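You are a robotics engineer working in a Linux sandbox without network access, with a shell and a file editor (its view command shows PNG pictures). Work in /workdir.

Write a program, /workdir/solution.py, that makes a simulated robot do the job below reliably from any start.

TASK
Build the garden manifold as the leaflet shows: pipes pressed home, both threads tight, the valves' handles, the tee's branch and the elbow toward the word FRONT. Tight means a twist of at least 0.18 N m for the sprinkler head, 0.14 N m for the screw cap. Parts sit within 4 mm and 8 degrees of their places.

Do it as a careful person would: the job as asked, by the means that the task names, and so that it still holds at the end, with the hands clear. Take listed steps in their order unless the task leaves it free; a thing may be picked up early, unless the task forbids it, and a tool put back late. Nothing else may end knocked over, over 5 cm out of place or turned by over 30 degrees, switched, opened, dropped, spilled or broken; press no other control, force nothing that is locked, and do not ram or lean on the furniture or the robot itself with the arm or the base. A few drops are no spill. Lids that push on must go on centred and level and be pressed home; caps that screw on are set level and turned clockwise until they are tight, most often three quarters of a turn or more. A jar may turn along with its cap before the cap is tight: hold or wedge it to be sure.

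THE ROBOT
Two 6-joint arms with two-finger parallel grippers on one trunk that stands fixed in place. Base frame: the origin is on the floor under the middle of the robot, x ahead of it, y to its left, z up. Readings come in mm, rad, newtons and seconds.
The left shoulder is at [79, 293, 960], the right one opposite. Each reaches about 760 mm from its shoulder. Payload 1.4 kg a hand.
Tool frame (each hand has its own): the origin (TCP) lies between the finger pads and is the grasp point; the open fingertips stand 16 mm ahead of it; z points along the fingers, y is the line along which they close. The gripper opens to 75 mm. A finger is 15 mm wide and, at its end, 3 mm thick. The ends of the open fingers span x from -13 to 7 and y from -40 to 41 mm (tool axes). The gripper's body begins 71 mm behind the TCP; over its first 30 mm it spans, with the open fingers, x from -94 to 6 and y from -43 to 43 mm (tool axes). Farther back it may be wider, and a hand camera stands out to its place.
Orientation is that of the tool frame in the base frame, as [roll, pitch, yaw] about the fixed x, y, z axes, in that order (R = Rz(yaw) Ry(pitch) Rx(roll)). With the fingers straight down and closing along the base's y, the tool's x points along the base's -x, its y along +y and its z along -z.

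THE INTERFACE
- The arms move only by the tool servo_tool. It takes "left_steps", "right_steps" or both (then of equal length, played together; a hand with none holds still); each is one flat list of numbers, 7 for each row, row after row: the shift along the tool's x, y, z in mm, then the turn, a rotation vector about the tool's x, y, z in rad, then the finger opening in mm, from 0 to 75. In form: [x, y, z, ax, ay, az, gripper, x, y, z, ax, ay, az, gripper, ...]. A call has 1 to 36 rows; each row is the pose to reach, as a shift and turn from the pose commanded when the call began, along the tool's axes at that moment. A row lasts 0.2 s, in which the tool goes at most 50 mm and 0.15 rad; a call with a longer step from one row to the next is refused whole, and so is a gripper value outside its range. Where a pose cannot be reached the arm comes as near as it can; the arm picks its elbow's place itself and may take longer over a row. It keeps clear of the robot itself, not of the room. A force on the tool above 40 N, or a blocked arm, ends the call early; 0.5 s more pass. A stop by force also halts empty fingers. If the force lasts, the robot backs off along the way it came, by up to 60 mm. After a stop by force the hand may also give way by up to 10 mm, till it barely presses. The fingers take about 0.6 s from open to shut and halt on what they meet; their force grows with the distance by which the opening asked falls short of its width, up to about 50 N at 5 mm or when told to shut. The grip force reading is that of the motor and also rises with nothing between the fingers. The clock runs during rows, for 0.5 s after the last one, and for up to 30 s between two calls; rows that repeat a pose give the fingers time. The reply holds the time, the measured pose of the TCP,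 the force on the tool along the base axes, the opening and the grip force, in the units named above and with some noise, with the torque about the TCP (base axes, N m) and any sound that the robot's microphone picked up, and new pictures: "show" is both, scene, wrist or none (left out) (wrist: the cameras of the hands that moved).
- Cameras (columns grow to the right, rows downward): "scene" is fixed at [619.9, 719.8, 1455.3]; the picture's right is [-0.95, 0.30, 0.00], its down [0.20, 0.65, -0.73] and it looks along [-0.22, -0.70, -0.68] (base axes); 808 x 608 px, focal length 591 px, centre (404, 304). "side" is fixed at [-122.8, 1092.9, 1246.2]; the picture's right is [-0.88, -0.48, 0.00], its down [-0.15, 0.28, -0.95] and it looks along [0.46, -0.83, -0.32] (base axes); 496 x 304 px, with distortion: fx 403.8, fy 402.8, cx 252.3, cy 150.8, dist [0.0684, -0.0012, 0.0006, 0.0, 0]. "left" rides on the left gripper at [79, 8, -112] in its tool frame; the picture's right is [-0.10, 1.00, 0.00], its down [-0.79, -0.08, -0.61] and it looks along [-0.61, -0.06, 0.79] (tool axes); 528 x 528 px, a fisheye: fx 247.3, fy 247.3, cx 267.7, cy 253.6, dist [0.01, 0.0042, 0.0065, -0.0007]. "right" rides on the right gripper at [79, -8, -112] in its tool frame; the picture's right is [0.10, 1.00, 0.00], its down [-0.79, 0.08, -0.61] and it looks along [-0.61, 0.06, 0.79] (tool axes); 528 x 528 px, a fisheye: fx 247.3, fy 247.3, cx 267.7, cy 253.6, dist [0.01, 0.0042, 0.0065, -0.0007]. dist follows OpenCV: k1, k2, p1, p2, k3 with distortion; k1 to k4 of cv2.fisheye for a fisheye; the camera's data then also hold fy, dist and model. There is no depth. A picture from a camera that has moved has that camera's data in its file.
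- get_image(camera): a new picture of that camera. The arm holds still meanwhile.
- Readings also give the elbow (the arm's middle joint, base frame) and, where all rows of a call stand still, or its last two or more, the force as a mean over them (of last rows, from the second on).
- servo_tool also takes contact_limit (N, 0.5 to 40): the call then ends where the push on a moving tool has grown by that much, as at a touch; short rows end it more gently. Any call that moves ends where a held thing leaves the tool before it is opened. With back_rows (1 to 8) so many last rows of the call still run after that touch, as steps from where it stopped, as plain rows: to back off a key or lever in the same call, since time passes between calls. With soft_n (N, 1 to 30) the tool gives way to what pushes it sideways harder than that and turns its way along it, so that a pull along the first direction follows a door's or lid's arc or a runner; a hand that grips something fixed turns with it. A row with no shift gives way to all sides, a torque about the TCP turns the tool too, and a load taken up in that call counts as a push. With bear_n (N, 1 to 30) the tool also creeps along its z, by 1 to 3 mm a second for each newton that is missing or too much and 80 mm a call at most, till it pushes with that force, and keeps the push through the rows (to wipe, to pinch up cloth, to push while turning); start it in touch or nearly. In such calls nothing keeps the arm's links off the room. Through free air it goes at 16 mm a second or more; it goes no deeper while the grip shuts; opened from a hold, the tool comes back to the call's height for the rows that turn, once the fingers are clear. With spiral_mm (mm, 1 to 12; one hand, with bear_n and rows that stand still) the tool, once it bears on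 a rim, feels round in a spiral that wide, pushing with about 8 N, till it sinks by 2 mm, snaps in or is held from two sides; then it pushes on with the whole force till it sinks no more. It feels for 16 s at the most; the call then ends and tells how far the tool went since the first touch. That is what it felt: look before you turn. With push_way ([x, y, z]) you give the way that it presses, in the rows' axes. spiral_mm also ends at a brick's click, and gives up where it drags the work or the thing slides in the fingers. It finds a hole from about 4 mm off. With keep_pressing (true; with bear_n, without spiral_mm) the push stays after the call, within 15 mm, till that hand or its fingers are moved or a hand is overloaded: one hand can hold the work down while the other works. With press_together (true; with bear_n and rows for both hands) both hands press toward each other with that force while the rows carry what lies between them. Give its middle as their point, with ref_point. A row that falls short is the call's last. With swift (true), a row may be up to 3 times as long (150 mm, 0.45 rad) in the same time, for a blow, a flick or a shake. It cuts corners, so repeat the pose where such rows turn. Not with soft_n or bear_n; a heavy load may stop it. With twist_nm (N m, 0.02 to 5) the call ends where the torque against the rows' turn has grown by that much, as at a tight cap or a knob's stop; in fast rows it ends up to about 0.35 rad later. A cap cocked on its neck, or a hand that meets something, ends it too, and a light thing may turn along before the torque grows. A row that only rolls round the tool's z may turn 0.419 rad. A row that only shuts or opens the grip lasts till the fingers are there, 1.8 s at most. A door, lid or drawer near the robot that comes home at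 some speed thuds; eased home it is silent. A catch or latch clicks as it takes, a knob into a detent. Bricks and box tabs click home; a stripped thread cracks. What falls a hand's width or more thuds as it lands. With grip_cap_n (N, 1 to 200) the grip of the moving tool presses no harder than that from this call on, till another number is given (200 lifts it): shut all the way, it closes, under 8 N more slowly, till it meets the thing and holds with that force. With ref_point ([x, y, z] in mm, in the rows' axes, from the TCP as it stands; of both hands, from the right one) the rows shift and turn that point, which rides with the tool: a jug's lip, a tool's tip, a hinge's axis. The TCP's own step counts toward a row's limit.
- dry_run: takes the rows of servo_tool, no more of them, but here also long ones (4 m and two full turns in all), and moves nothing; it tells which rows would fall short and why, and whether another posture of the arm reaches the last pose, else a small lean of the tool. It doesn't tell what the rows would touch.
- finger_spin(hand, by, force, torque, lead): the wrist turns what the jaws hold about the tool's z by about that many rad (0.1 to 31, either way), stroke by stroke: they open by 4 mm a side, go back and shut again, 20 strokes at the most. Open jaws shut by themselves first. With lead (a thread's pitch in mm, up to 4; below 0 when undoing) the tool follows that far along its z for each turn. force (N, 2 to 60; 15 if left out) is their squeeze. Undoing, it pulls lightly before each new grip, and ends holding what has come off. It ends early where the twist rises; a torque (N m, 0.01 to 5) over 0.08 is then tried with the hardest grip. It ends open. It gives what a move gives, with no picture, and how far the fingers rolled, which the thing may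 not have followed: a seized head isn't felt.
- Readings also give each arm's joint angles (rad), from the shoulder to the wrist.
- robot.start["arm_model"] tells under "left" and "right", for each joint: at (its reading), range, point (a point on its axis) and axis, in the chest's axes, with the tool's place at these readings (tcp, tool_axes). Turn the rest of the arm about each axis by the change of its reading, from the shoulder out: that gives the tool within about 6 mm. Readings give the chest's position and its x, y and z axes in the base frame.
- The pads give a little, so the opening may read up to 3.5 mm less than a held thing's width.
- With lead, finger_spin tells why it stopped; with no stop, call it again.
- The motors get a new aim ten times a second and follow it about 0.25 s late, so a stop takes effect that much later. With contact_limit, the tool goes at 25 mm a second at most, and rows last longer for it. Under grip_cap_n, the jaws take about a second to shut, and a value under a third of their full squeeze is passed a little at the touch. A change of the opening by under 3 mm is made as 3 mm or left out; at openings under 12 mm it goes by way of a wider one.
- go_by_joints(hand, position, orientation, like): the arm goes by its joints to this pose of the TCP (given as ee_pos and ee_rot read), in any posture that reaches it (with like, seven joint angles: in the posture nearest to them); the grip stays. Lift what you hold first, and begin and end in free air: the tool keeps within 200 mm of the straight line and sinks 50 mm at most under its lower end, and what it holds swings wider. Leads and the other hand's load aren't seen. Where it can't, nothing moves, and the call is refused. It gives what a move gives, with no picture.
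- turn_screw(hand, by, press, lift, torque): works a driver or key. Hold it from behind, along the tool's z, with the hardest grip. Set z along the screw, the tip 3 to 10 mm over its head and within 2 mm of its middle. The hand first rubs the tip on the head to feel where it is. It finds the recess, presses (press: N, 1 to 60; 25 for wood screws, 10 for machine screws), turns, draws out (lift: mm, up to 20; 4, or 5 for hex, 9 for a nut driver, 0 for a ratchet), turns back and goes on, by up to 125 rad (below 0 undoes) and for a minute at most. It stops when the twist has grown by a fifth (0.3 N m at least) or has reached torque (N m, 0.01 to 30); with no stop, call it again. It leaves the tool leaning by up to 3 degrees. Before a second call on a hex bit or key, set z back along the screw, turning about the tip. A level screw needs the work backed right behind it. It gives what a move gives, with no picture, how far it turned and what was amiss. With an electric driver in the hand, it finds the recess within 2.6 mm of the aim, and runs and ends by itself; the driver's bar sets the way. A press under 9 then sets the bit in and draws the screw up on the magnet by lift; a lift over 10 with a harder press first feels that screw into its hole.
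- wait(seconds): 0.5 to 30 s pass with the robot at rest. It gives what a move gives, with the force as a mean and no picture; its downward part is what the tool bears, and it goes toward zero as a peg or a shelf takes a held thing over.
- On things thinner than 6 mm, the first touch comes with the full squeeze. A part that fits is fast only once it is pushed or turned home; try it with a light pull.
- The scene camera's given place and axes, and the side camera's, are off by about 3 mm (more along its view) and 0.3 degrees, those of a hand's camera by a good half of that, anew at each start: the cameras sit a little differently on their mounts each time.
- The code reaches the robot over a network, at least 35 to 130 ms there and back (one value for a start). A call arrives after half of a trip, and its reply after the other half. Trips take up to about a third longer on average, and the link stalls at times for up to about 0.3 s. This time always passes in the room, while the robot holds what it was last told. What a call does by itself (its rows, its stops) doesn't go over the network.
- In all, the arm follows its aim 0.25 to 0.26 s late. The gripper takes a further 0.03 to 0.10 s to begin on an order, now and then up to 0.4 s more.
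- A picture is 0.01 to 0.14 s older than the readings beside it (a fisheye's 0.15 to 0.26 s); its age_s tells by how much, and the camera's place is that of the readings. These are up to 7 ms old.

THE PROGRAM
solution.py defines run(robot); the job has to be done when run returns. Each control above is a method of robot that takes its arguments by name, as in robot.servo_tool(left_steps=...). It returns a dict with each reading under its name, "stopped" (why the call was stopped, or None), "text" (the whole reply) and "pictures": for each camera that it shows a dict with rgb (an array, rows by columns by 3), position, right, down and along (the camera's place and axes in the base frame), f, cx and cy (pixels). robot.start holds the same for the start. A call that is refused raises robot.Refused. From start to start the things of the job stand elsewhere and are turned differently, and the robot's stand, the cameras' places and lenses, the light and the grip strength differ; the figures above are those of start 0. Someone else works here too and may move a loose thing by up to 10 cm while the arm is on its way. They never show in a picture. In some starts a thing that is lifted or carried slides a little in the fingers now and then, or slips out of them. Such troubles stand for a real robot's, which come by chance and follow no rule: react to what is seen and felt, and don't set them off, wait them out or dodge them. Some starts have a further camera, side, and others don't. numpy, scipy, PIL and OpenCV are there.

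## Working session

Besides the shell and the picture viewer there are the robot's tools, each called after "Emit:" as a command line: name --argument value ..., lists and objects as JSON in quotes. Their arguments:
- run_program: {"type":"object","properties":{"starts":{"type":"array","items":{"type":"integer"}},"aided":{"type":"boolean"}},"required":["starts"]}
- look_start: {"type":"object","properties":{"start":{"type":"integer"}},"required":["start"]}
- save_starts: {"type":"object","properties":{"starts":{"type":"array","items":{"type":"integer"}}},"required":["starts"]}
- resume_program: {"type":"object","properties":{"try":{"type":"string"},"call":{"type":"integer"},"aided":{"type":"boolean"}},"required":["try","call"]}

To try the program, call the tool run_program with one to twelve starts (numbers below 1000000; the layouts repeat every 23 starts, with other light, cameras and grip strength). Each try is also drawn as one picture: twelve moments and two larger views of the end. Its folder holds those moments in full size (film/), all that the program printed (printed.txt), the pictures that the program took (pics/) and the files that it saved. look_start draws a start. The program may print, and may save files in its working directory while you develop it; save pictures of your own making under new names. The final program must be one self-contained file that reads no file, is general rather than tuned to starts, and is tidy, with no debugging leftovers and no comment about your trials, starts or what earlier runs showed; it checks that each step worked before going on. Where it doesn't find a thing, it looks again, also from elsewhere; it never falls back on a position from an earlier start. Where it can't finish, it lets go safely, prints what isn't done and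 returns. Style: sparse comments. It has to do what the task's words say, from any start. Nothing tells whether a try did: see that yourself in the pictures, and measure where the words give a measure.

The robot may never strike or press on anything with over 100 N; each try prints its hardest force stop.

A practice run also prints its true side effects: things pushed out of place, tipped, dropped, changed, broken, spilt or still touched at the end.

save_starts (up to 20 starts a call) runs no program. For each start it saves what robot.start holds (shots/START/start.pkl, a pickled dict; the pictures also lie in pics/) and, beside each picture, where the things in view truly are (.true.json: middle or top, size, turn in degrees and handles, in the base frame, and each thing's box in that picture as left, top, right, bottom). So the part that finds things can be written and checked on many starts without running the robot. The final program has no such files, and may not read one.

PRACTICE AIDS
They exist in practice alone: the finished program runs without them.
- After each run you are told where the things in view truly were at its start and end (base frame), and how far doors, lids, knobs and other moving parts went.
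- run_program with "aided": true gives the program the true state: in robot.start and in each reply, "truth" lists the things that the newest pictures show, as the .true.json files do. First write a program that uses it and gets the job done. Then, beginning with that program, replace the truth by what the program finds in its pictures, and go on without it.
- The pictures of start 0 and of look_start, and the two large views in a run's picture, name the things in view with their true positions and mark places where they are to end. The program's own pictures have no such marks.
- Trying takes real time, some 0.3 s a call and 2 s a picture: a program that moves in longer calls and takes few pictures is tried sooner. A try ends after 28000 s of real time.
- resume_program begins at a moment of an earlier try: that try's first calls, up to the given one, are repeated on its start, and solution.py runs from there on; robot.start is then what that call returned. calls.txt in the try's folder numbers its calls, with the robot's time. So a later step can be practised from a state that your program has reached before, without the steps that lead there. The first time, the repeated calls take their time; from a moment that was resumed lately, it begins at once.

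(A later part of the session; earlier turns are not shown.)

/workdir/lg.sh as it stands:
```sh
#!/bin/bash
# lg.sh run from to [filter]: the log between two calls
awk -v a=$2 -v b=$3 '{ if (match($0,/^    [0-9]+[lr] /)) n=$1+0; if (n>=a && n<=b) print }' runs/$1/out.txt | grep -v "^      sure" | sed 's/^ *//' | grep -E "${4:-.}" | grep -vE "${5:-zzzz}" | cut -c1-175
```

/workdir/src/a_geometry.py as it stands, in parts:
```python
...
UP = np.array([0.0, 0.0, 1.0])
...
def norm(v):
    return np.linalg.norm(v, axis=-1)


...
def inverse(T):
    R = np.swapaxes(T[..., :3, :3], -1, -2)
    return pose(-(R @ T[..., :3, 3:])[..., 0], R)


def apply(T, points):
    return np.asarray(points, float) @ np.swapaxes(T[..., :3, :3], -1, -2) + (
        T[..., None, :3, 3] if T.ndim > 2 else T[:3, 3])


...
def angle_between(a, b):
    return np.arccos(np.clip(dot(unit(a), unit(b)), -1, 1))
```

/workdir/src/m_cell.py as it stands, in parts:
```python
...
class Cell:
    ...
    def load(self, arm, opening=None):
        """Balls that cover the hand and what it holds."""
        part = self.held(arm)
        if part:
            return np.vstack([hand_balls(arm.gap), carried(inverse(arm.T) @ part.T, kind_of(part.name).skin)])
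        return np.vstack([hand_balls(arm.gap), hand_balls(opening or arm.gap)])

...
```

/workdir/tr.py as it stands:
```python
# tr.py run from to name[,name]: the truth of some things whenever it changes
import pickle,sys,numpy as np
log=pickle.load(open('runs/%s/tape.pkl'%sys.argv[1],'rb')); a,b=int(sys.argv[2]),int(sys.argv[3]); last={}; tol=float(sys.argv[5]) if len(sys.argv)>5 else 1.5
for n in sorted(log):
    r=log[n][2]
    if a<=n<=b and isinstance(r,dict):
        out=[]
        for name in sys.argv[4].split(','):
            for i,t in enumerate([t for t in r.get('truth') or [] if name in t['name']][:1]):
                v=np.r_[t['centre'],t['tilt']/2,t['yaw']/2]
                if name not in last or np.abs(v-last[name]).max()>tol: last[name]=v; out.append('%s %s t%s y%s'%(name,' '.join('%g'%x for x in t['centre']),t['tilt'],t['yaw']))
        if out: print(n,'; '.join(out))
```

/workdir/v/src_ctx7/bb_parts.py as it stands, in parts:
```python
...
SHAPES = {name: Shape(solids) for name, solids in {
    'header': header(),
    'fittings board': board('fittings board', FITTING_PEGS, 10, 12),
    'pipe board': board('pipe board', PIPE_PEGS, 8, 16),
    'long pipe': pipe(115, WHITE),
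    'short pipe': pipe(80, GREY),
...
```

```bash
cd /workdir && awk '/>install #635/,/>install #687/' runs/027_start46/out.txt | sed 's/^ *//' | cut -c1-165 | grep -v "^[0-9]*. \(enter<adv\|pinch\|touch<enter\)" | head -60
```

```text
>install #635 t=1387 == blue valve
>grab #635 t=1387 blue valve R at(609 -256 727) axis(0.0 -0.0 1.0) tilt58 reach549 grip(1 -3 70) cost0.6 play16
>reach_for #635 t=1387 
636l travel<park g46.3 F(-1 -0 -1) Tz0.01
637r travel<reach_for g42.9 F(0 0 1) Tz0.01 s32
sure blue valve 9
!!TROUBLE reach_for 637 the blue valve is not where it was
>recover #637 t=1397 
>seek #637 t=1397 
>search 637 ['blue valve'] [[468.0, -391.0], [738.0, -121.0]]
638r travel<look_at g74.9 F(-3 0 -1) Tz0.02
639r travel<look_at g74.9 F(-4 0 -0) Tz0.03
640r travel<look_at g74.9 F(-2 0 -1) Tz0.03
641r travel<look_at g74.9 F(-2 -0 -1) Tz-0.01
find blue (602 -256)40
searched 9s 641 missing [] blue (602 -256 766)
>grab #641 t=1410 blue valve R at(609 -257 727) axis(0.0 0.0 1.0) tilt59 reach549 grip(1 -3 70) cost0.6 play16
>reach_for #641 t=1410 
642r travel<reach_for g42.9 F(-0 -1 1) Tz-0.04 s35
sure blue valve 14
643r reach_for<grab g42.9 F(-1 0 2) Tz-0.01 s28
644r close_in<reach_for g42.9 F(-2 1 1) Tz0.03 s26
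645r close_in<reach_for g42.9 F(-2 -0 -0) Tz0.05 s27
646r close_in<reach_for g42.9 F(0 -0 -1) Tz-0.01 s28
649r take<advance g26.0 F(-0 -1 -1) Tz-0.01
650r watch<take g26.0 F(-0 -0 -1) Tz0.02 hand(30.8 2.5 11.1) s30
sure blue valve 9
>regain #650 t=1437 
sure blue valve 9
sure blue valve 9
>enter #650 t=1437 
651r travel<enter g26.0 F(-0 0 -1) Tz0.01 miss(-2.6 2.4 22.6) lean1.5 askew0.5
652r watch<review g26.0 F(0 0 0) Tz0.02 miss(-4.8 2.5 21.2) lean1.4 askew0.8 hand(30.7 2.5 11.3) s41 |56
sure blue valve 22
>regain #652 t=1443 
sure blue valve 22
sure blue valve 22
sure short pipe 35
>press_home #656 t=1452 
657r touch<sink g26.0 F(1 1 -0) Tz-0.02 miss(0.5 -0.1 -15.6) lean0.9 askew0.0
658r touch<sink g26.0 F(-2 -2 6) Tz0.02 miss(-0.6 -1.1 -24.4) lean1.2 askew-0.0
659r review<sink g26.0 F(-2 -1 5) Tz0.02 miss(-0.0 0.1 -23.3) lean1.0 askew0.9 hand(31.0 2.5 11.1) s40 T(-0.5 1.6 1.6) t0 y-88.0 |55 T(2.0 1.4 0.8) t0 y-89.0
>leave #659 t=1456 
660r let_go<leave g42.1 F(1 0 2) Tz0.02 miss(-0.4 -0.0 -22.3) lean1.1 askew0.9
661r let_go<leave g42.1 F(1 2 -1) Tz0.03 miss(-0.4 0.1 -22.8) lean0.7 askew6.8 s29 |63
sure blue valve 1
!!TROUBLE leave 661 the blue valve is not seen in its place
>recover #661 t=1459 
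>find_header #661 t=1459 
662r travel<park g42.1 F(0 -0 1) Tz-0.01 miss(-0.4 0.1 -22.8) lean0.7 askew6.8
663l travel<find_header g74.9 F(-0 1 1) Tz-0.03
>inspect #663 t=1471 
664l travel<look_at g74.9 F(-1 -0 1) Tz0.00 miss(-0.4 -0.1 -22.8) lean0.4 askew7.8 s48 |62
665l travel<look_at g74.9 F(-0 0 0) Tz0.03 miss(-0.3 -0.0 -22.8) lean0.4 askew7.8 s30 |81
fitted blue valve True sure 32 miss (-0.3 -0.0 -23.0) askew 17.9  | 
>press_home #665 t=1483 
>regrip #665 t=1483 
>grab #665 t=1483 blue valve L at(565 131 826) axis(0.0 0.0 1.0) tilt21 reach531 grip(-0 -2 47) cost0.3 play16
>reach_for #665 t=1483 
666l travel<reach_for g53.0 F(-2 1 1) Tz-0.02 miss(0.5 0.2 -23.6) lean0.2 askew18.3 s47 |85
```

```bash
cd /workdir && export OMP_NUM_THREADS=1 OPENBLAS_NUM_THREADS=1; python pv.py 027_start46 637,661 1.5 176 264 200
```

```text
(no output)
```

View /workdir/v/a.png

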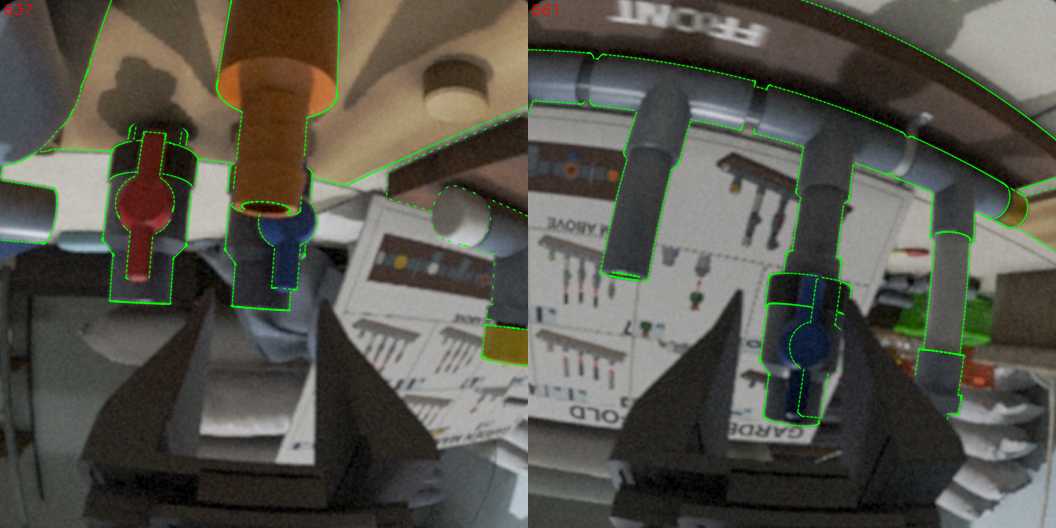

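```bash
cd /workdir && cat src/cc_colour.py; grep -n "^def \|^class " src/k_find.py src/c_camera.py src/b_shapes.py; sed -n '/^def evidence/,/^def overlap/p;/^def refine/,/^$/p' src/k_find.py
```

```text
# ---------------------------------------------------------------- colours

# material, weight, mean of (log brightness, red - green, blue - green) against the table, Cholesky factor
COLOURS = (
    (TABLE, 0.13, -0.45, 0.03, -0.07, 0.193, -0.002, 0.02, -0.009, -0.013, 0.032),
    (TABLE, 0.86, -0.02, 0, -0.01, 0.135, -0.004, 0.015, 0.011, -0.008, 0.022),
    (TABLE, 0.01, 0.04, -0.08, 0.1, 0.101, -0.002, 0.015, 0.004, -0.008, 0.032),
    (WOOD, 0.39, -0.81, 0.18, -0.21, 0.233, 0.018, 0.032, 0.008, -0.016, 0.03),
    (WOOD, 0.61, -0.44, 0.2, -0.28, 0.159, -0.025, 0.031, -0.012, 0.008, 0.038),
    (PLANK, 0.41, -1.3, 0.19, -0.13, 0.42, -0.045, 0.052, 0.055, -0.049, 0.04),
    (PLANK, 0.59, -0.85, 0.22, -0.1, 0.16, 0.023, 0.047, -0.006, -0.028, 0.025),
    (GREY, 0.05, -0.97, 0.1, -0.12, 0.495, 0, 0.065, -0.012, -0.077, 0.056),
    (GREY, 0.67, -1.01, -0.04, 0.08, 0.234, -0.027, 0.043, 0.033, -0.039, 0.032),
    (GREY, 0.28, -0.4, -0.1, 0.15, 0.243, 0.011, 0.03, -0.009, -0.02, 0.024),
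    (BLACK, 0.54, -1.84, 0.15, -0.19, 0.298, -0.006, 0.039, -0.006, -0.033, 0.049),
    (BLACK, 0.46, -1.42, 0.08, -0.1, 0.408, 0.008, 0.072, 0.002, -0.098, 0.045),
    (WHITE, 0.7, -0.62, 0.03, -0.04, 0.216, -0.011, 0.029, 0.011, -0.02, 0.028),
    (WHITE, 0.3, 0.06, -0.03, 0.06, 0.145, -0.004, 0.018, 0.013, -0.011, 0.021),
    (YELLOW, 0.14, -1.19, 0.2, -1.36, 0.203, 0.007, 0.045, 0.05, -0.086, 0.199),
    (YELLOW, 0.86, -0.49, 0.1, -1.26, 0.245, -0.039, 0.03, 0.184, 0.06, 0.224),
    (ORANGE, 0.65, -1.22, 0.63, -0.92, 0.241, 0.033, 0.056, 0.007, -0.116, 0.123),
    (ORANGE, 0.35, -0.57, 0.53, -0.59, 0.215, -0.082, 0.072, 0.033, -0.02, 0.164),
    (GREEN, 1, -1.32, -0.5, -0.47, 0.265, -0.048, 0.132, 0.056, 0.017, 0.065),
    (RED, 0.74, -1.44, 1.12, -0.19, 0.183, 0.032, 0.113, 0.033, 0.007, 0.073),
    (RED, 0.26, -1.11, 1.11, -0.01, 0.242, -0.062, 0.128, 0.026, -0.005, 0.036),
    (BLUE, 0.56, -1.24, -0.22, 0.54, 0.202, -0.031, 0.085, 0.034, -0.071, 0.041),
    (BLUE, 0.44, -1.07, -0.37, 0.66, 0.235, -0.002, 0.086, 0.032, -0.049, 0.037),
    (BRASS, 0.63, -1.11, 0.27, -0.93, 0.341, -0.016, 0.04, 0.02, 0.023, 0.137),
    (BRASS, 0.37, -0.24, 0.12, -0.69, 0.245, -0.064, 0.039, 0.218, -0.092, 0.14),
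    (HOLE, 1, -1.74, -0.09, 0.11, 0.312, -0.003, 0.052, 0.01, -0.04, 0.041),
)
LEVELS = 56


def table_white(view):
    """Colour of the lit table top, by which all other colours are judged."""
    grid = np.stack(np.meshgrid(np.arange(20, 510, 3.0), np.arange(10, 300, 3.0)), -1).reshape(-1, 2)
    rays = view.rays(grid)
    x, y, _ = (view.eye + rays * (TABLE_Z - view.eye[2]) / np.minimum(rays[:, 2:], -0.1)).T
    colours = sample(view.rgb, grid[view.inside(grid) & (x > 250) & (x < 620) & (np.abs(y) < 600)])
    light = colours.mean(1)
    table = colours[light > 0.72 * np.percentile(light, 90)]
    unclipped = table[table.max(1) <= max(245, np.percentile(table.max(1), 15))]
    tint = np.median(unclipped / unclipped.mean(1, keepdims=True), 0)
    return tint * np.percentile(table.mean(1), 70)


class Palette:
    """How well a colour of one camera suits each material, from 0 to 1."""

    def __init__(self, white):
        self.white, steps = white, 255 * ((np.arange(LEVELS) + 0.5) / LEVELS) ** 2
        rgb = np.stack(np.meshgrid(steps, steps, steps, indexing='ij'), -1).reshape(-1, 3)
        r, g, b = np.log(rgb / white + 0.06).T
        hues = np.stack([(r + g + b) / 3, r - g, b - g], -1)
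        density = np.zeros((LEVELS ** 3, UNKNOWN + 1), np.float32)
        for material, weight, *numbers in COLOURS:
            L = np.zeros((3, 3))
            L[np.tril_indices(3)] = numbers[3:]
            for share, shade in ((1, (0, 0, 0)), (0.3 * (material in (YELLOW, ORANGE, GREEN, RED, BLUE)), (0.5, 0, 0.2 * numbers[2]))):
                z = (hues + shade - numbers[:3]) @ np.linalg.inv(L).T
                density[:, material] += share * weight / np.linalg.det(L) * (1 + dot(z, z) / 7) ** -5
        self.table = density / (density.max(1, keepdims=True) + 0.3)
        clipped = (rgb.max(1) > 245) & (rgb.min(1) > 200)
        self.table[np.ix_(clipped, [TABLE, WHITE, GREY])] = 1, 1, 0.1
        self.table[:, BLACK] = np.maximum(self.table[:, BLACK], 0.6 * self.table[:, HOLE])
        self.table[:, ROBOT] = self.table[:, [BLACK, HOLE]].max(1)
        self.table[:, HOLE] = np.clip(-0.4 - hues[:, 0], 0, 1)

    @staticmethod
    def index(rgb):
        r, g, b = np.moveaxis((np.sqrt(np.maximum(rgb, 0) / 255.1) * LEVELS).astype(np.int32), -1, 0)
        return (r * LEVELS + g) * LEVELS + b

    def suits(self, rgb, material):
        return self.table[self.index(rgb), material]
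src/k_find.py:9:class Clues:
src/k_find.py:48:class Templates:
src/k_find.py:91:def top_height(points, known):
src/k_find.py:104:def guesses(name, clues, known, area, count):
src/k_find.py:144:def likeness(name, T, U):
src/k_find.py:152:def refine(body, views, known, covariance):
src/k_find.py:171:def evidence(body, views, known):
src/k_find.py:191:def overlap(body, other):
src/k_find.py:202:def find(names, views, known, area):
src/k_find.py:232:def find_slab(name, view, area, height, tilt):
src/c_camera.py:5:class View:
src/c_camera.py:61:def sample(image, pixels):
src/b_shapes.py:8:def lathe(sections, origin=(0, 0, 0), axis=UP, bores=(0, 0), inside=HOLE):
src/b_shapes.py:17:def block(corners, material):
src/b_shapes.py:21:def box(xs, ys, zs, material):
src/b_shapes.py:25:def hexagon(zs, radius, material, x=0.0):
src/b_shapes.py:30:class Shape:
def refine(body, views, known, covariance):
    """Fits the body's pose to the edges in the pictures; covariance is that of its first guess, about its middle."""
    frame = pose(body.centre) @ pose(rotation=body.T[:3, :3])
    local, step, A = inverse(frame) @ body.T, np.zeros(6), about(body.centre)
    for sigma in (3.0, 1.8, 1.1):
        outlines = [(view, Outline(view, [body], [body] + known + view.hands)) for view in views]
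        matches = [Matches(view, outline, np.ceil(2 * sigma)) for view, outline in outlines if len(outline.owner)]
        for _ in range(3):
            H = np.linalg.inv(covariance)
            g = -H @ step
            for match in matches:
                pixels, rows = twist_rows(match.view, match.outline)
                way, trust = match.residuals(pixels, sigma)
                J, weights = rows @ A, trust * match.outline.length / 3 / sigma ** 2
                H, g = H + J.T @ (J * weights[:, None]), g + J.T @ (weights * way)
            step = step + np.linalg.solve(H, g)
            body.T = nudged(frame, step) @ local

def evidence(body, views, known):
    """How much the pictures speak for the body, by its outline and its colours, and that outline's length."""
    total = seen = 0.0
    for view in views:
        among = [body] + known + view.hands
        outline = Outline(view, [body], among)
        if not len(outline.owner):
            continue
        support, length = Matches(view, outline, 2).support(body)
        total, seen = total + (support - 0.2) * length, seen + length
        grid = np.stack(np.meshgrid(*map(np.arange, outline.pixels.min(0), outline.pixels.max(0), [2, 2])), -1)
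        grid = grid[view.inside(grid)]
        _, owner, material = cast(among, view.eye, view.rays(grid))
        suits = view.palette.suits(sample(view.rgb, grid), material) ** 0.3
        for m in set(material[owner == 0]) - {HOLE, UNKNOWN}:
            own = suits[(owner == 0) & (material == m)]
            total += 6 * np.sqrt(len(own)) * (min(own.mean(), 0.75) - 0.62)
    return total, seen


def overlap(body, other):
```

```bash
cd /workdir && grep -n "^>install\|TROUBLE" runs/027_start51/out.txt | cut -c1-130 | head -40; ./lg.sh 027_start51 274 322 . "enter<adv|pinch" | cut -c1-160
```

```text
36:>install #25 t=159 == screw cap
153:>install #131 t=418 == long pipe
218:!!TROUBLE leave 175 the long pipe is not seen in its place
267:>install #207 t=609 == short pipe
355:>install #269 t=738 == short pipe
392:>install #292 t=792 == long pipe
436:!!TROUBLE press_home 318 the long pipe sticks on its way in
508:>install #370 t=995 == adaptor
567:>install #406 t=1064 == blue valve
601:>install #425 t=1103 == red valve
639:>install #449 t=1154 == tee
671:>install #469 t=1204 == washer
703:>install #488 t=1246 == sprinkler head
953:>install #698 t=1684 == stub pipe
991:>install #724 t=1749 == stub pipe
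1032:>install #748 t=1796 == stub pipe
1075:>install #774 t=1848 == hose tail
1124:>install #807 t=1912 == elbow
1171:>install #836 t=1976 == stop end
1266:>install #896 t=2117 == red valve
1273:!!TROUBLE reach_for 898 the red valve is not where it was
1291:!!TROUBLE reach_for 907 the red valve is not where it was
1309:!!TROUBLE reach_for 916 the red valve is not where it was
1327:!!TROUBLE reach_for 925 the red valve is not where it was
1345:!!TROUBLE reach_for 934 the red valve is not where it was
1363:!!TROUBLE reach_for 943 the red valve is not where it was
1381:!!TROUBLE reach_for 952 the red valve is not where it was
1399:!!TROUBLE reach_for 961 the red valve is not where it was
276r take<advance g20.9 F(0 0 -0) Tz0.02
277r watch<take g20.9 F(-1 -0 -1) Tz0.00 hand(-22.6 0.2 23.5) s34 T(-1.1 0.2 2.0) t89 y81.0
>regain #277 t=755 
>enter #277 t=755 
279r travel<enter g20.7 F(0 -0 0) Tz0.01 miss(0.4 -0.3 24.1) lean1.2
280r watch<review g20.7 F(1 0 -0) Tz-0.05 miss(0.5 0.3 21.2) lean1.5 hand(-23.5 0.2 24.5) s80 T(-1.6 0.7 2.3) t0 y167.0 |45 T(0.3 0.8 -0.1) t0 y105.0
283r touch<enter g20.7 F(-1 -0 2) Tz-0.02 miss(-1.0 -0.8 -3.6) lean1.1
>press_home #283 t=772 
284r touch<sink g20.7 F(-1 0 -0) Tz-0.01 miss(-0.5 -0.8 -19.9) lean1.1
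285r review<sink g20.7 F(-0 1 -0) Tz0.02 miss(-0.3 -0.1 -21.1) lean1.2 hand(-24.0 0.2 24.7) s85 T(-1.0 0.9 3.6) t1 y167.0 |53 T(0.0 0.8 -0.1) t0 y105.0
286r pulse12<press g20.7 F(-1 -2 0) Tz0.02 miss(-0.7 0.4 -24.9) lean1.2
287r pulse16<press g20.7 F(-1 0 1) Tz-0.01 miss(-0.7 0.3 -24.8) lean1.3
288r pulse20<press g20.7 F(1 2 1) Tz0.01 miss(-0.4 -0.4 -24.9) lean1.2
289r pulse24<press g20.7 F(1 2 1) Tz0.03 miss(-0.2 -0.4 -25.2) lean0.8
290r pulse28<press g20.7 F(-1 -3 -2) Tz0.25 miss(-1.4 1.1 -25.7) lean1.2 HEARD snap
>leave #290 t=790 
291r let_go<leave g36.8 F(0 -1 0) Tz-0.04 miss(-0.3 -0.0 -22.3) lean0.8
292r let_go<leave g36.8 F(-0 -1 -1) Tz-0.01 miss(-0.4 0.0 -23.5) lean0.7 s78 T(-1.4 0.6 -0.0) t0 y167.0 |50 T(-0.9 0.6 -0.1) t0 y104.0
>install #292 t=792 == long pipe
>seek #292 t=792 
>search 292 ['long pipe'] [[300.0, -359.0], [570.0, -89.0]]
293r travel<look_at g74.8 F(1 0 0) Tz0.03 s81 T(-1.1 0.3 -0.6) t0 y167.0
294r travel<look_at g74.8 F(0 -0 0) Tz0.04 s0 T(-1.2 0.4 -0.5) t0 y167.0
295r travel<look_at g74.8 F(-1 -0 -1) Tz0.02 s68 T(-1.2 0.1 -0.5) t0 y167.0
296r travel<look_at g74.8 F(2 1 -0) Tz-0.01 s82 T(-1.2 0.1 -0.6) t0 y167.0
find long (509 -280)44
297r travel<look_at g74.8 F(-1 -0 1) Tz-0.05 s0 T(-1.3 0.0 -0.5) t0 y167.0
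298r travel<look_at g74.8 F(1 1 0) Tz-0.02 s67 T(-1.3 0.0 -0.5) t0 y167.0
find long (510 -281)46
searched 10s 298 missing [] long (510 -281 736)(0.6 0.8 -0.1)
>grab #298 t=822 long pipe R at(546 -237 728) axis(-0.6 -0.8 0.1) tilt33 reach419 grip(6 0 105) cost1.2 play8
>reach_for #298 t=822 
299r travel<reach_for g29.2 F(-2 -1 1) Tz0.01 s36 T(1.2 1.1 -0.3) t84 y-173.0
300r reach_for<grab g29.2 F(-1 -0 1) Tz-0.01 s26 T(2.6 2.6 -1.1) t84 y-173.0
301r close_in<reach_for g29.2 F(-2 -0 0) Tz0.01 s33 T(2.8 2.8 -1.2) t84 y-173.0
302r close_in<reach_for g29.2 F(0 -0 -0) Tz-0.01 s32 T(2.8 3.0 -1.2) t84 y-173.0
303r close_in<reach_for g29.2 F(1 -1 -0) Tz-0.02 s31 T(3.1 3.2 -1.3) t84 y-173.0
306r take<advance g20.7 F(0 0 -1) Tz-0.01
307r watch<take g20.7 F(0 -0 -1) Tz0.03 hand(-33.8 -0.4 32.8) s37 T(2.6 3.2 -0.7) t83 y-174.0
>regain #307 t=846 
>enter #307 t=846 
308r travel<enter g20.7 F(-2 -0 1) Tz0.07 miss(1.5 -4.2 21.0) lean0.9
309r watch<review g20.7 F(-2 -0 -1) Tz0.01 miss(2.7 -4.8 21.2) lean1.2 hand(-39.4 -0.1 40.8) s78 T(-0.6 -0.3 3.3) t1 y98.0 |56 T(-0.2 1.2 -0.1) t0 y104.0
313r touch<enter g20.7 F(0 -1 0) Tz0.05 miss(0.4 1.0 -3.2) lean1.0
>press_home #313 t=864 
314r touch<sink g20.7 F(0 -1 4) Tz-0.04 miss(1.4 9.2 -4.8) lean3.0
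315r touch<sink g20.7 F(1 -1 9) Tz-0.01 miss(-0.1 9.1 -6.2) lean3.6
316r touch<sink g20.7 F(1 -2 14) Tz-0.03 miss(-0.7 9.1 -7.4) lean3.7
317r review<sink g20.7 F(2 -3 13) Tz-0.04 miss(0.3 0.9 -5.5) lean2.3 hand(-40.7 -2.6 36.9) s77 T(1.3 2.1 5.6) t4 y96.0 |57 T(-0.5 1.0 -0.0) t0 y104.0
318r sink<press_home g20.7 F(0 -0 -1) Tz0.01 miss(-1.7 3.5 19.2) lean2.8
!!TROUBLE press_home 318 the long pipe sticks on its way in
>recover #318 t=874 
319r recover<install g20.7 F(-0 -0 -2) Tz-0.02 miss(-1.9 3.9 41.8) lean2.7
>find_header #319 t=876 
320r travel<park g20.7 F(1 1 0) Tz-0.01
321l travel<find_header g74.8 F(-2 1 -1) Tz-0.02 s0 T(-8.1 4.0 -1.7) t66 y136.0
>inspect #321 t=886 
>enter #321 t=886 
322l travel<park g74.8 F(2 0 1) Tz0.02
```

```bash
cd /workdir && export OMP_NUM_THREADS=1 OPENBLAS_NUM_THREADS=1; awk '/>install #836/,/>install #99999/' runs/027_start51/out.txt | sed 's/^ *//' | grep -E "fitted|sure|grab|TROUBLE|inspect" | cut -c1-165 | head -42; python tr.py 027_start51 425 900 "red-h,tee,blue-h,elbow" 1.9 | tail -22; python pv.py 027_start51 175,898 1.5 176 264 200
```

```text
>grab #836 t=1976 stop end R at(360 -514 729) axis(0.0 0.0 1.0) tilt22 reach366 grip(-3 0 21) cost0.2 play16
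sure stop end 30
838r reach_for<grab g42.1 F(-1 1 0) Tz0.01 s57 T(-0.8 0.7 0.8) t0 y-134.0
sure stop end 30
sure stop end 30
sure stop end 24
sure stop end 24
sure stop end 24
sure stub pipe 26
sure stop end 26
sure stop end 26
sure stub pipe 4
sure header 49
sure stop end 25
sure stop end 25
sure stub pipe 26
sure stop end 36
>inspect #885 t=2071 
fitted sprinkler head True sure 48 miss (-0.2 0.0 -11.0) askew -0.0  T(-2.3 -0.0 1.5) t0 y-65.0 |  T(-0.1 0.5 0.3) t0 y104.0
>inspect #887 t=2079 
fitted hose tail True sure 53 miss (-0.4 0.1 -23.4) askew -0.0  T(-2.9 -0.2 0.3) t0 y-48.0 |  T(-0.2 0.1 0.2) t0 y104.0
fitted blue valve True sure 45 miss (-0.4 0.1 -23.9) askew 3.1  T(-1.2 0.2 1.4) t0 y108.0 |  T(-0.2 0.1 0.2) t0 y104.0
>inspect #889 t=2086 
fitted elbow True sure 57 miss (-0.4 0.1 -23.4) askew -2.2  T(-2.9 0.5 -0.8) t1 y102.0 |  T(-0.5 0.1 0.2) t0 y104.0
fitted red valve True sure 49 miss (-0.4 0.1 -23.7) askew 11.6  T(-0.7 0.7 1.0) t0 y116.0 |  T(-0.5 0.1 0.2) t0 y104.0
>inspect #891 t=2094 
fitted stop end True sure 43 miss (-0.4 0.1 -22.6) askew -0.0  T(-4.3 0.5 -2.0) t0 y-59.0 |  T(-1.2 0.7 -0.0) t0 y104.0
fitted tee True sure 44 miss (-0.4 0.1 -23.6) askew 8.2  T(-2.8 1.5 0.0) t0 y112.0 |  T(-1.2 0.7 -0.0) t0 y104.0
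>inspect #894 t=2108 
fitted screw cap True sure 35 miss (-0.2 0.0 -11.2) askew -0.0  T(0.9 -0.5 -2.5) t0 y100.0 |  T(1.7 -0.9 -0.1) t0 y104.0
>grab #896 t=2117 red valve L at(391 -58 827) axis(0.0 -0.0 1.0) tilt21 reach487 grip(0 2 47) cost0.5 play16
sure red valve 0
!!TROUBLE reach_for 898 the red valve is not where it was
>inspect #901 t=2142 
fitted elbow True sure 38 miss (-0.3 0.0 -23.4) askew -2.7  T(-2.5 1.1 -1.0) t1 y102.0 |  T(-0.2 0.2 -0.2) t0 y104.0
fitted red valve True sure 39 miss (-0.3 0.0 -24.6) askew 11.4  T(-0.0 0.8 1.6) t0 y116.0 |  T(-0.2 0.2 -0.2) t0 y104.0
>grab #904 t=2157 red valve L at(392 -59 826) axis(0.0 -0.0 1.0) tilt21 reach488 grip(0 2 47) cost0.5 play16
sure red valve 0
!!TROUBLE reach_for 907 the red valve is not where it was
>inspect #910 t=2189 
fitted elbow True sure 39 miss (-0.3 0.0 -23.5) askew -2.2  T(-2.4 -0.5 -0.9) t1 y102.0 |  T(-0.2 -1.1 -0.0) t0 y104.0
fitted red valve True sure 41 miss (-0.3 0.0 -24.5) askew 11.6  T(0.1 -0.6 1.5) t0 y116.0 |  T(-0.2 -1.1 -0.0) t0 y104.0
465 tee 380 29 901 t1 y105.0
718 blue-h 417 -136 866 t1 y103.0
719 blue-h 418 -135 866 t1 y108.0
813 elbow 403 -438 782 t4 y-90.0
815 elbow 367 -77 1081 t39 y-45.0
816 elbow 395 -66 994 t1 y60.0
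818 elbow 399 -63 978 t0 y59.0
819 elbow 399 -64 976 t0 y59.0
820 elbow 399 -63 973 t0 y59.0
821 elbow 399 -63 966 t0 y59.0
822 elbow 400 -63 952 t0 y60.0
824 elbow 399 -63 946 t1 y60.0
833 red-h 396 -52 866 t1 y116.0; elbow 401 -54 947 t2 y104.0
852 tee 380 30 903 t1 y104.0
853 tee 380 30 901 t1 y104.0
854 tee 380 30 904 t1 y104.0
857 tee 380 30 901 t2 y104.0
858 tee 380 30 917 t1 y104.0
860 tee 380 30 907 t1 y103.0
861 tee 380 30 904 t1 y104.0
863 tee 379 31 901 t0 y112.0
896 red-h 399 -55 866 t0 y116.0; tee 382 28 901 t0 y111.0; blue-h 420 -138 866 t0 y108.0; elbow 404 -56 946 t1 y102.0
```

View /workdir/v/a.png

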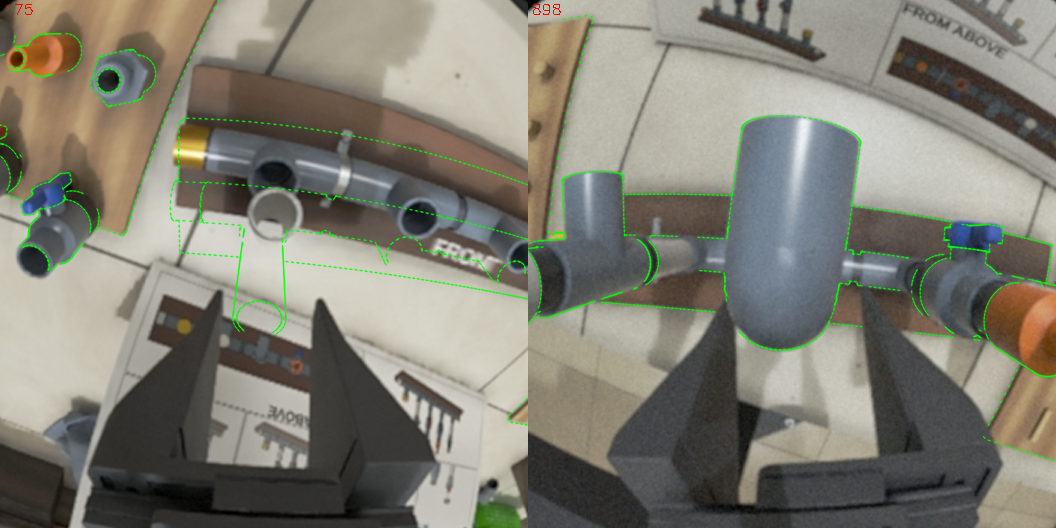

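```bash
cd /workdir && ./lg.sh 027_start51 139 176 . "pinch" | cut -c1-170; python tr.py 027_start51 125 176 "header" 1.9 | tail
```

```text
140r take<advance g20.9 F(1 0 -1) Tz0.02
141r watch<take g20.9 F(-1 0 -0) Tz0.02 hand(-4.1 -0.3 3.5) s43 T(-2.0 -0.5 1.1) t1 y-81.0
>regain #141 t=442 
>enter #141 t=442 
142r travel<enter g20.9 F(2 1 -1) Tz-0.01 miss(-0.2 1.5 22.3) lean1.8
143r watch<review g20.9 F(1 1 -1) Tz-0.01 miss(2.3 1.8 23.4) lean0.3 hand(-0.6 0.1 -17.5) s54 T(17.0 6.4 -5.9) t3 y-122.0 |58 T(0.5 0.0 -0.3) t0 y110.0
144r enter<advance g20.9 F(-1 0 1) Tz0.05 miss(-1.0 0.4 7.0) lean0.8 hand(-0.7 0.2 -17.3) s43 T(17.0 6.4 -6.4) t2 y-122.0 |53 T(0.0 -0.0 -0.3) t0 y110.0
145r enter<advance g20.9 F(-1 -0 2) Tz-0.01 miss(0.9 0.4 6.5) lean0.3
146r enter<advance g20.9 F(-0 0 1) Tz0.00 miss(0.6 -0.1 6.7) lean0.3
147r touch<enter g20.9 F(1 0 0) Tz0.01 miss(2.3 1.2 -3.1) lean0.3
>press_home #147 t=456 
148r touch<sink g20.9 F(0 -0 1) Tz0.01 miss(2.8 0.8 -20.5) lean0.3
149r review<sink g20.9 F(-0 0 1) Tz-0.04 miss(0.1 0.2 -19.8) lean1.5 hand(-0.7 0.2 -18.5) s34 T(18.1 7.5 -6.4) t3 y-122.0 |35 T(-0.3 0.0 -0.3) t0 y110.0
150r pulse12<press g20.9 F(1 1 -1) Tz0.01 miss(-20.8 -3.4 -39.9) lean6.6
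151r pulse16<press g20.9 F(0 -1 -2) Tz0.00 miss(-22.9 -3.9 -41.4) lean7.1
152r pulse20<press g20.9 F(0 -0 -2) Tz-0.04 miss(-22.0 -5.7 -41.7) lean6.7
153r pulse24<press g20.9 F(0 -0 -2) Tz0.01 miss(-23.9 -4.8 -41.9) lean6.8
154r pulse28<press g20.7 F(-0 -1 1) Tz0.03 miss(-23.1 -4.4 -41.8) lean6.6
155r pulse32<press g20.9 F(-4 -1 5) Tz0.00 miss(-27.9 -4.5 -46.9) lean6.1 STOP stopped in row 10 (right hand): the arm was blocked (hand on something outside); the comman
>leave #155 t=480 
156r let_go<leave g36.8 F(-0 -0 1) Tz0.01 miss(-0.3 0.0 -46.9) lean0.8
157r let_go<leave g36.8 F(0 0 -0) Tz0.00 miss(-0.4 0.1 -47.3) lean1.0 s48 T(2.4 1.1 -8.0) t0 y-123.0 |12 T(-14.7 -4.9 -0.3) t0 y105.0
>regrip #157 t=484 
>grab #157 t=484 long pipe R at(466 -212 746) axis(0.0 0.0 1.0) tilt6 reach416 grip(0 0 85) cost0.1 play16
>reach_for #157 t=484 
158r travel<reach_for g36.8 F(-2 -1 0) Tz-0.01 miss(1.1 1.3 -48.3) lean1.1 s54 T(2.9 1.2 -6.8) t0 y-123.0 |9 T(-14.2 -4.8 -0.3) t0 y105.0
159r reach_for<grab g36.8 F(0 -0 -1) Tz-0.01 miss(4.5 2.5 -49.5) lean2.5 s48 T(0.8 0.3 -5.4) t0 y-123.0 |6 T(-14.0 -4.8 -0.3) t0 y105.0
160r close_in<reach_for g36.8 F(-0 -0 0) Tz0.03 miss(6.4 3.3 -50.2) lean3.3 s43 T(-0.3 -0.2 -4.5) t0 y-123.0 |5 T(-13.9 -4.8 -0.2) t0 y105.0
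161r close_in<reach_for g36.8 F(2 1 -1) Tz-0.02 miss(6.2 3.4 -50.4) lean3.1 s46 T(-0.3 -0.3 -4.3) t0 y-123.0 |6 T(-13.8 -4.7 -0.3) t0 y105.0
164r touch<sink g20.7 F(-2 -1 -0) Tz0.02 miss(0.2 -0.4 -24.0) lean1.1
165r review<sink g20.7 F(-2 -0 1) Tz0.03 miss(-0.4 0.0 -23.9) lean2.0 hand(3.8 0.1 27.1) s48 T(-1.0 0.2 -2.8) t4 y-123.0 |8 T(-13.2 -4.1 -0.2) t0 y105.0
166r pulse12<press g20.7 F(0 1 -0) Tz-0.01 miss(-9.7 -1.4 -37.6) lean3.9
167r pulse16<press g20.7 F(0 0 -0) Tz0.01 miss(-10.8 -1.0 -36.6) lean4.1
168r pulse20<press g20.7 F(0 0 -1) Tz-0.01 miss(-10.7 0.4 -40.7) lean4.7
169r pulse24<press g20.7 F(1 0 -1) Tz0.00 miss(-14.0 -1.1 -42.1) lean4.6
170r pulse28<press g20.7 F(2 -0 -1) Tz-0.04 miss(-14.0 -0.7 -39.6) lean4.7
171r pulse32<press g20.7 F(-1 0 -1) Tz-0.03 miss(-13.9 -0.6 -38.5) lean4.7
172r pulse36<press g20.7 F(1 0 -0) Tz0.02 miss(-15.7 -0.9 -38.1) lean4.7
173r pulse40<press g20.7 F(-1 -1 -1) Tz0.01 miss(-15.7 -0.5 -42.1) lean4.9
>leave #173 t=525 
174r let_go<leave g36.8 F(1 0 -0) Tz0.02 miss(-0.4 0.0 -42.1) lean1.1
175r let_go<leave g36.8 F(1 -0 -0) Tz0.01 miss(-0.4 0.1 -42.0) lean1.3 s4 T(-9.2 1.6 -14.6) t30 y-117.0 |10 T(-14.1 -4.6 -0.2) t0 y105.0
!!TROUBLE leave 175 the long pipe is not seen in its place
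>recover #175 t=528 
>find_header #175 t=528 
176r travel<park g36.8 F(1 -0 1) Tz-0.02 miss(-0.4 0.1 -42.0) lean1.3
125 header 410 -53 767 t0 y110.0
150 header 399 -57 767 t0 y107.0
153 header 397 -57 767 t0 y106.0
155 header 393 -58 767 t0 y105.0
167 header 391 -58 767 t0 y105.0
```

```bash
cd /workdir && export OMP_NUM_THREADS=1 OPENBLAS_NUM_THREADS=1; cat > t19.py <<'E'
from pv import *
NAMES={'manifold header':'header','threaded adaptor':'adaptor','rubber washer':'washer','blue-handled stop valve':'blue valve','red-handled stop valve':'red valve','banded tee':'tee','spout elbow':'elbow'}
for run in sys.argv[1:]:
  for d in sorted(glob.glob('runs/%s*'%run)):
    if not os.path.exists(d+'/tape.pkl'): continue
    log=pickle.load(open(d+'/tape.pkl','rb')); last=None; nh=0
    for n in sorted(log):
        if len(log[n])<4: continue
        e=log[n][3]; h=[b for b in e['bodies'] if b[2]]
        if not h: last=None; continue
        name,T,_=h[0]; c=apply(T,SHAPES[name].centre)
        tr=[t for t in log[n][2].get('truth') or [] if NAMES.get(t['name'],t['name'])==name]
        if not tr: continue
        t=min(tr,key=lambda t:norm(np.array(t['centre'])-c)); p=apply(inverse(e['tool']),t['centre']); lean=np.degrees(angle_between(T[:3,2],UP))
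        if last and last[0]==name and n-last[2]<12 and norm(p-last[1])>3.5: print(d[5:],last[2],n,name,'true in hand',last[1].round(0),'->',p.round(0),'est',apply(inverse(e['tool']),c).round(0),'tilt',last[3],t['tilt'],'est lean %.0f'%lean,'gap',e['gap'])
        nh+=last is None
        last=(name,p,n,t['tilt'])
    print(d,nh)
E
python t19.py 02 | cut -c1-200
```

```text
Traceback (most recent call last):
  File "/workdir/t19.py", line 7, in <module>
    for n in sorted(log):
             ~~~~~~^^^^^
TypeError: '<' not supported between instances of 'dict' and 'dict'
```

```bash
cd /workdir && export OMP_NUM_THREADS=1 OPENBLAS_NUM_THREADS=1; sed -i "s/last=None; nh=0/last=None; nh=0\n    if not isinstance(log,dict): continue/" t19.py; python t19.py 02 | cut -c1-200; ls runs/027_start46/../ | tail -30 | tr '\n' ' '
```

```text
021_start55 35 37 screw cap true in hand [ 2.  1. 10.] -> [-2.  1. 10.] est [-1.  0.  9.] tilt 0 1 est lean 2 gap 30.9
runs/021_start55 1
runs/021_start60 1
runs/022_start55 1
022_start60 326 328 blue valve true in hand [26. -0. 20.] -> [29. -0. 17.] est [26. -1. 21.] tilt 1 1 est lean 1 gap 26.3
runs/022_start60 6
022_start63 152 154 adaptor true in hand [ 0.  2. 12.] -> [ 6.  1. 13.] est [ 6. -0. 11.] tilt 0 0 est lean 3 gap 30.2
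022_start63 182 184 blue valve true in hand [24.  2. 22.] -> [27.  1. 20.] est [25.  0. 21.] tilt 1 1 est lean 2 gap 26.0
runs/022_start63 8
022_start68 91 93 short pipe true in hand [ 6. -6.  2.] -> [14. -3.  2.] est [4. 0. 3.] tilt 1 2 est lean 1 gap 20.8
022_start68 93 94 short pipe true in hand [14. -3.  2.] -> [17.  5.  8.] est [4. 0. 3.] tilt 2 24 est lean 26 gap 20.8
022_start68 94 96 short pipe true in hand [17.  5.  8.] -> [ 69.  55. 247.] est [4. 0. 3.] tilt 24 90 est lean 3 gap 0.0
022_start68 113 115 short pipe true in hand [14.  4. 25.] -> [17. -4. 29.] est [19. -0. 28.] tilt 90 177 est lean 2 gap 21.0
022_start68 116 118 short pipe true in hand [19. -6. 31.] -> [16. -4. 31.] est [18.  0. 28.] tilt 176 179 est lean 1 gap 21.0
022_start68 219 221 adaptor true in hand [2. 0. 7.] -> [ 1. -6.  3.] est [2. 0. 3.] tilt 0 1 est lean 1 gap 30.2
runs/022_start68 7
runs/023_start63 2
runs/024_start63 1
025_start63 53 55 adaptor true in hand [ 0.  2. 12.] -> [ 5.  0. 11.] est [ 4. -0. 10.] tilt 0 1 est lean 1 gap 30.5
025_start63 122 124 blue valve true in hand [30.  2. 39.] -> [33. -1. 38.] est [32. -0. 39.] tilt 3 1 est lean 1 gap 25.8
runs/025_start63 6
026_start63 184 186 stub pipe true in hand [72. 15. 29.] -> [282. 169. 154.] est [ 5.  0. 17.] tilt 0 0 est lean 1 gap 20.7
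026_start63 186 187 stub pipe true in hand [282. 169. 154.] -> [280. 171. 136.] est [ 5.  0. 17.] tilt 0 0 est lean 1 gap 20.7
026_start63 187 191 stub pipe true in hand [280. 171. 136.] -> [272. 172. 107.] est [ 6. -0. 16.] tilt 0 0 est lean 1 gap 20.7
026_start63 205 207 hose tail true in hand [-3.  2. -3.] -> [ 1.  1. -3.] est [-0. -0. -3.] tilt 0 2 est lean 1 gap 25.8
runs/026_start63 6
027_start46 567 569 long pipe true in hand [-8. -1. -4.] -> [-6.  2. -6.] est [-6. -0. -8.] tilt 0 2 est lean 2 gap 20.8
027_start46 1073 1075 washer true in hand [-0.  1. 14.] -> [-6. -2. 12.] est [ 2. -1.  9.] tilt 9 17 est lean 15 gap 28.9
027_start46 1075 1077 washer true in hand [-6. -2. 12.] -> [ 0.  1. 16.] est [ 2. -1.  9.] tilt 17 10 est lean 12 gap 29.1
027_start46 1079 1081 washer true in hand [ 1.  0. 16.] -> [-5.  4. 13.] est [ 2. -1. 10.] tilt 4 25 est lean 23 gap 28.9
027_start46 1081 1083 washer true in hand [-5.  4. 13.] -> [-1.  2. 17.] est [ 2. -1. 10.] tilt 25 7 est lean 9 gap 28.9
027_start46 1083 1085 washer true in hand [-1.  2. 17.] -> [-3.  3. 11.] est [ 2. -0. 10.] tilt 7 19 est lean 13 gap 28.9
027_start46 1085 1087 washer true in hand [-3.  3. 11.] -> [ 1. -0. 16.] est [ 3. -0. 10.] tilt 19 3 est lean 5 gap 29.1
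runs/027_start46 18
027_start51 307 309 long pipe true in hand [-37.  -0.  35.] -> [-37.  -1.  39.] est [-39.  -0.  41.] tilt 83 1 est lean 1 gap 20.7
027_start51 310 317 long pipe true in hand [-36.  -1.  39.] -> [-35.  -0.  35.] est [-41.  -3.  37.] tilt 0 4 est lean 2 gap 20.7
027_start51 415 418 blue valve true in hand [ -4. -10.  30.] -> [-5. -6. 32.] est [-4. -8. 32.] tilt 1 0 est lean 1 gap 26.0
027_start51 434 437 red valve true in hand [  2. -10.  30.] -> [ 1. -6. 32.] est [ 2. -7. 31.] tilt 0 1 est lean 2 gap 26.0
027_start51 458 461 tee true in hand [  3. -14.  28.] -> [ 4. -9. 30.] est [  4. -12.  29.] tilt 0 2 est lean 2 gap 25.8
027_start51 709 711 stub pipe true in hand [21. 70. 48.] -> [ -4. 411. 275.] est [11. -0. 15.] tilt 0 0 est lean 1 gap 20.7
027_start51 711 712 stub pipe true in hand [ -4. 411. 275.] -> [-16. 409. 261.] est [11. -0. 15.] tilt 0 0 est lean 1 gap 20.7
027_start51 712 720 stub pipe true in hand [-16. 409. 261.] -> [-27. 413. 235.] est [12. -0. 14.] tilt 0 0 est lean 1 gap 20.7
027_start51 734 736 stub pipe true in hand [79. -8. 21.] -> [349. 218.  95.] est [ 9.  0. 18.] tilt 0 0 est lean 1 gap 20.7
027_start51 736 737 stub pipe true in hand [349. 218.  95.] -> [343. 218.  78.] est [ 9.  0. 18.] tilt 0 0 est lean 1 gap 20.7
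027_start51 737 743 stub pipe true in hand [343. 218.  78.] -> [332. 217.  48.] est [ 9. -0. 17.] tilt 0 0 est lean 1 gap 20.7
027_start51 757 759 stub pipe true in hand [10.  0. 19.] -> [13. -2. 16.] est [ 9.  0. 16.] tilt 1 2 est lean 2 gap 20.7
027_start51 814 817 elbow true in hand [14. -0. -2.] -> [ 9.  1. -1.] est [12.  0. -1.] tilt 4 1 est lean 2 gap 26.0
runs/027_start51 23
027_start54 35 37 screw cap true in hand [-0.  3. 10.] -> [-0. -2. 10.] est [1. 0. 8.] tilt 31 2 est lean 1 gap 30.9
027_start54 346 348 blue valve true in hand [-2.  8. 37.] -> [-3.  7. 42.] est [-2.  8. 38.] tilt 1 1 est lean 1 gap 26.1
027_start54 382 384 red valve true in hand [24.  6. 22.] -> [27.  9. 21.] est [25.  6. 23.] tilt 0 2 est lean 1 gap 26.1
027_start54 402 404 tee true in hand [ 9. -0. -6.] -> [15. -0. -8.] est [12.  0. -6.] tilt 0 1 est lean 1 gap 26.1
027_start54 424 426 washer true in hand [-7.  3. 15.] -> [-2. -0. 13.] est [-1.  0. 12.] tilt 11 8 est lean 1 gap 30.3
027_start54 457 459 sprinkler head true in hand [-9.  1.  1.] -> [-7. -1. -3.] est [-9. -0.  1.] tilt 0 1 est lean 1 gap 30.9
runs/027_start54 14
027_start60 541 543 blue valve true in hand [22.  6. 23.] -> [25.  8. 22.] est [23.  4. 24.] tilt 2 2 est lean 1 gap 26.0
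runs/027_start60 16
013_start59 013_start60 013_start63 014_start55 014_start60 015_start55 016_start60 017_start55 017_start60 018_start50 018_start53 018_start60 019_start55 019_start60 020_start55 020_start60 021_start55 021_start60 022_start55 022_start60 022_start63 022_start68 023_start63 024_start63 025_start63 026_start63 027_start46 027_start51 027_start54 027_start60 
```

```bash
cd /workdir && for s in 51 54 60; do echo == $s; awk '/== washer/{f=1} /== sprinkler/{f=0} f' runs/027_start$s/out.txt | sed 's/^ *//' | grep -v "^sure\|regain\|^>" | sed -E 's/ F\([^)]*\) Tz[-0-9.]+//' | cut -c1-150 | tail -n +5 | head -24; done
```

```text
== 51
474r close_in<reach_for g46.7 s27 T(-0.6 -0.4 -0.2) t0 y-90.0
475r pinch<grasp g29.9
476r pinch<grasp g29.9
477r take<advance g29.9
478r watch<take g29.9 hand(-0.9 -0.0 9.9) s66 T(-1.4 0.4 1.0) t0 y-90.0
479r travel<enter g29.9 miss(-4.0 0.9 21.4) lean0.9
480r watch<review g29.9 miss(-3.3 1.1 21.9) lean0.9 hand(-1.2 -0.0 10.2) s56 T(-4.3 0.2 2.3) t2 y-61.0 |75 T(-0.4 0.2 -0.6) t0 y104.0
481r enter<advance g29.9 miss(-1.7 0.4 8.1) lean0.3 hand(-1.3 -0.0 10.4) s41 T(-4.0 -0.1 3.1) t1 y-60.0 |74 T(-0.5 0.2 -0.5) t0 y104.0
482r enter<advance g29.9 miss(2.1 1.3 4.2) lean0.7
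483r enter<advance g29.9 miss(-1.3 -0.1 4.9) lean0.9
484r enter<advance g29.9 miss(-0.2 0.5 4.5) lean0.7
485r touch<enter g29.9 miss(-0.4 0.1 -4.2) lean0.7
486r touch<drop_washer g29.2 miss(0.5 0.7 -6.2) lean0.5
487r let_go<leave g45.1 miss(-0.2 0.1 -13.7) lean0.9
488r let_go<leave g45.1 miss(-0.3 0.1 -13.9) lean0.8 s38 T(-2.4 -0.1 9.0) t20 y-61.0 |64 T(-0.5 0.1 -0.5) t0 y104.0
== 54
419l close_in<reach_for g47.1 s32 T(2.9 -1.9 -1.6) t0 y-90.0
420l close_in<reach_for g47.1 s35 T(2.9 -1.9 -1.6) t0 y-90.0
421l pinch<grasp g29.4
422l pinch<grasp g30.3
423l take<advance g30.3
424l watch<take g30.3 hand(-0.2 -0.1 10.3) s58 T(6.3 -5.6 -1.0) t11 y-95.0
425l travel<enter g30.3 miss(-1.8 2.1 25.7) lean1.2
426l watch<review g30.3 miss(1.6 2.5 24.6) lean0.6 hand(-1.4 0.1 12.2) s79 T(0.8 -0.4 -0.0) t8 y-44.0 |56 T(1.5 -0.8 0.4) t0 y-96.0
427l enter<advance g30.3 miss(1.0 1.7 8.6) lean0.5 hand(-2.0 0.0 13.1) s67 T(0.3 -0.6 1.0) t8 y-44.0 |57 T(1.3 -0.8 0.4) t0 y-96.0
428l enter<advance g30.3 miss(0.5 1.1 3.2) lean0.7
429l enter<advance g30.3 miss(-1.0 0.3 0.6) lean0.9
430l enter<advance g30.3 miss(-0.2 0.2 2.4) lean0.8
431l touch<enter g30.0 miss(0.9 -0.7 -2.3) lean0.4
432l enter<advance g30.0 miss(1.5 -0.1 4.8) lean0.6
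433l enter<advance g30.0 miss(-1.2 -0.2 0.7) lean1.1
434l enter<advance g30.0 miss(1.0 -1.3 2.9) lean0.6
435l touch<enter g30.0 miss(2.3 -1.9 -2.5) lean0.2
436l enter<advance g30.0 miss(-0.4 -1.8 6.2) lean0.9
437l enter<advance g30.0 miss(0.1 -0.5 4.7) lean0.7
438l touch<enter g30.0 miss(1.9 0.0 -2.9) lean0.6
439l enter<advance g30.0 miss(-1.6 -0.5 12.7) lean0.9
440l watch<review g30.0 miss(-2.8 -0.6 10.9) lean2.3 hand(0.2 0.1 14.3) s34 T(1.1 -1.6 2.7) t16 y-47.0 |60 T(1.1 -1.0 0.4) t0 y-96.0
441l enter<advance g30.0 miss(-1.1 -0.9 8.0) lean1.4 hand(0.2 0.2 14.3) s33 T(1.4 -1.2 3.6) t15 y-46.0 |58 T(1.0 -0.9 0.4) t0 y-96.0
442l enter<advance g30.0 miss(-0.7 0.3 1.5) lean0.9
== 60
613r close_in<reach_for g47.1 s55 T(1.9 0.3 -2.2) t0 y-90.0
614r pinch<grasp g29.1
615r pinch<grasp g29.4
616r take<advance g29.1
617r watch<take g29.1 hand(0.8 0.0 11.2) s5 T(1.3 0.5 -30.5) t0 y-90.0
618r recover<install g45.0
619r travel<look_at g74.9
620r travel<look_at g74.9
621r travel<look_at g74.9
622r travel<look_at g74.9
find washe(375 -357)22
623r travel<look_at g74.9
624r travel<look_at g74.9
find washe(375 -358)25
searched 7s 624 missing [] washe(375 -358 740)
625r travel<reach_for g47.1 s66 T(1.4 0.9 -2.0) t0 y-90.0
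626r reach_for<grab g47.1 s60 T(1.7 0.7 -2.1) t0 y-90.0
627r close_in<reach_for g47.1 s55 T(1.7 0.8 -2.2) t0 y-90.0
628r close_in<reach_for g47.1 s56 T(1.7 0.8 -2.2) t0 y-90.0
629r close_in<reach_for g47.1 s55 T(1.7 0.8 -2.2) t0 y-90.0
630r pinch<grasp g29.4
631r pinch<grasp g29.4
632r take<advance g29.1
633r watch<take g29.1 hand(1.2 0.1 10.9) s46 T(1.6 0.1 -5.8) t1 y-90.0
```

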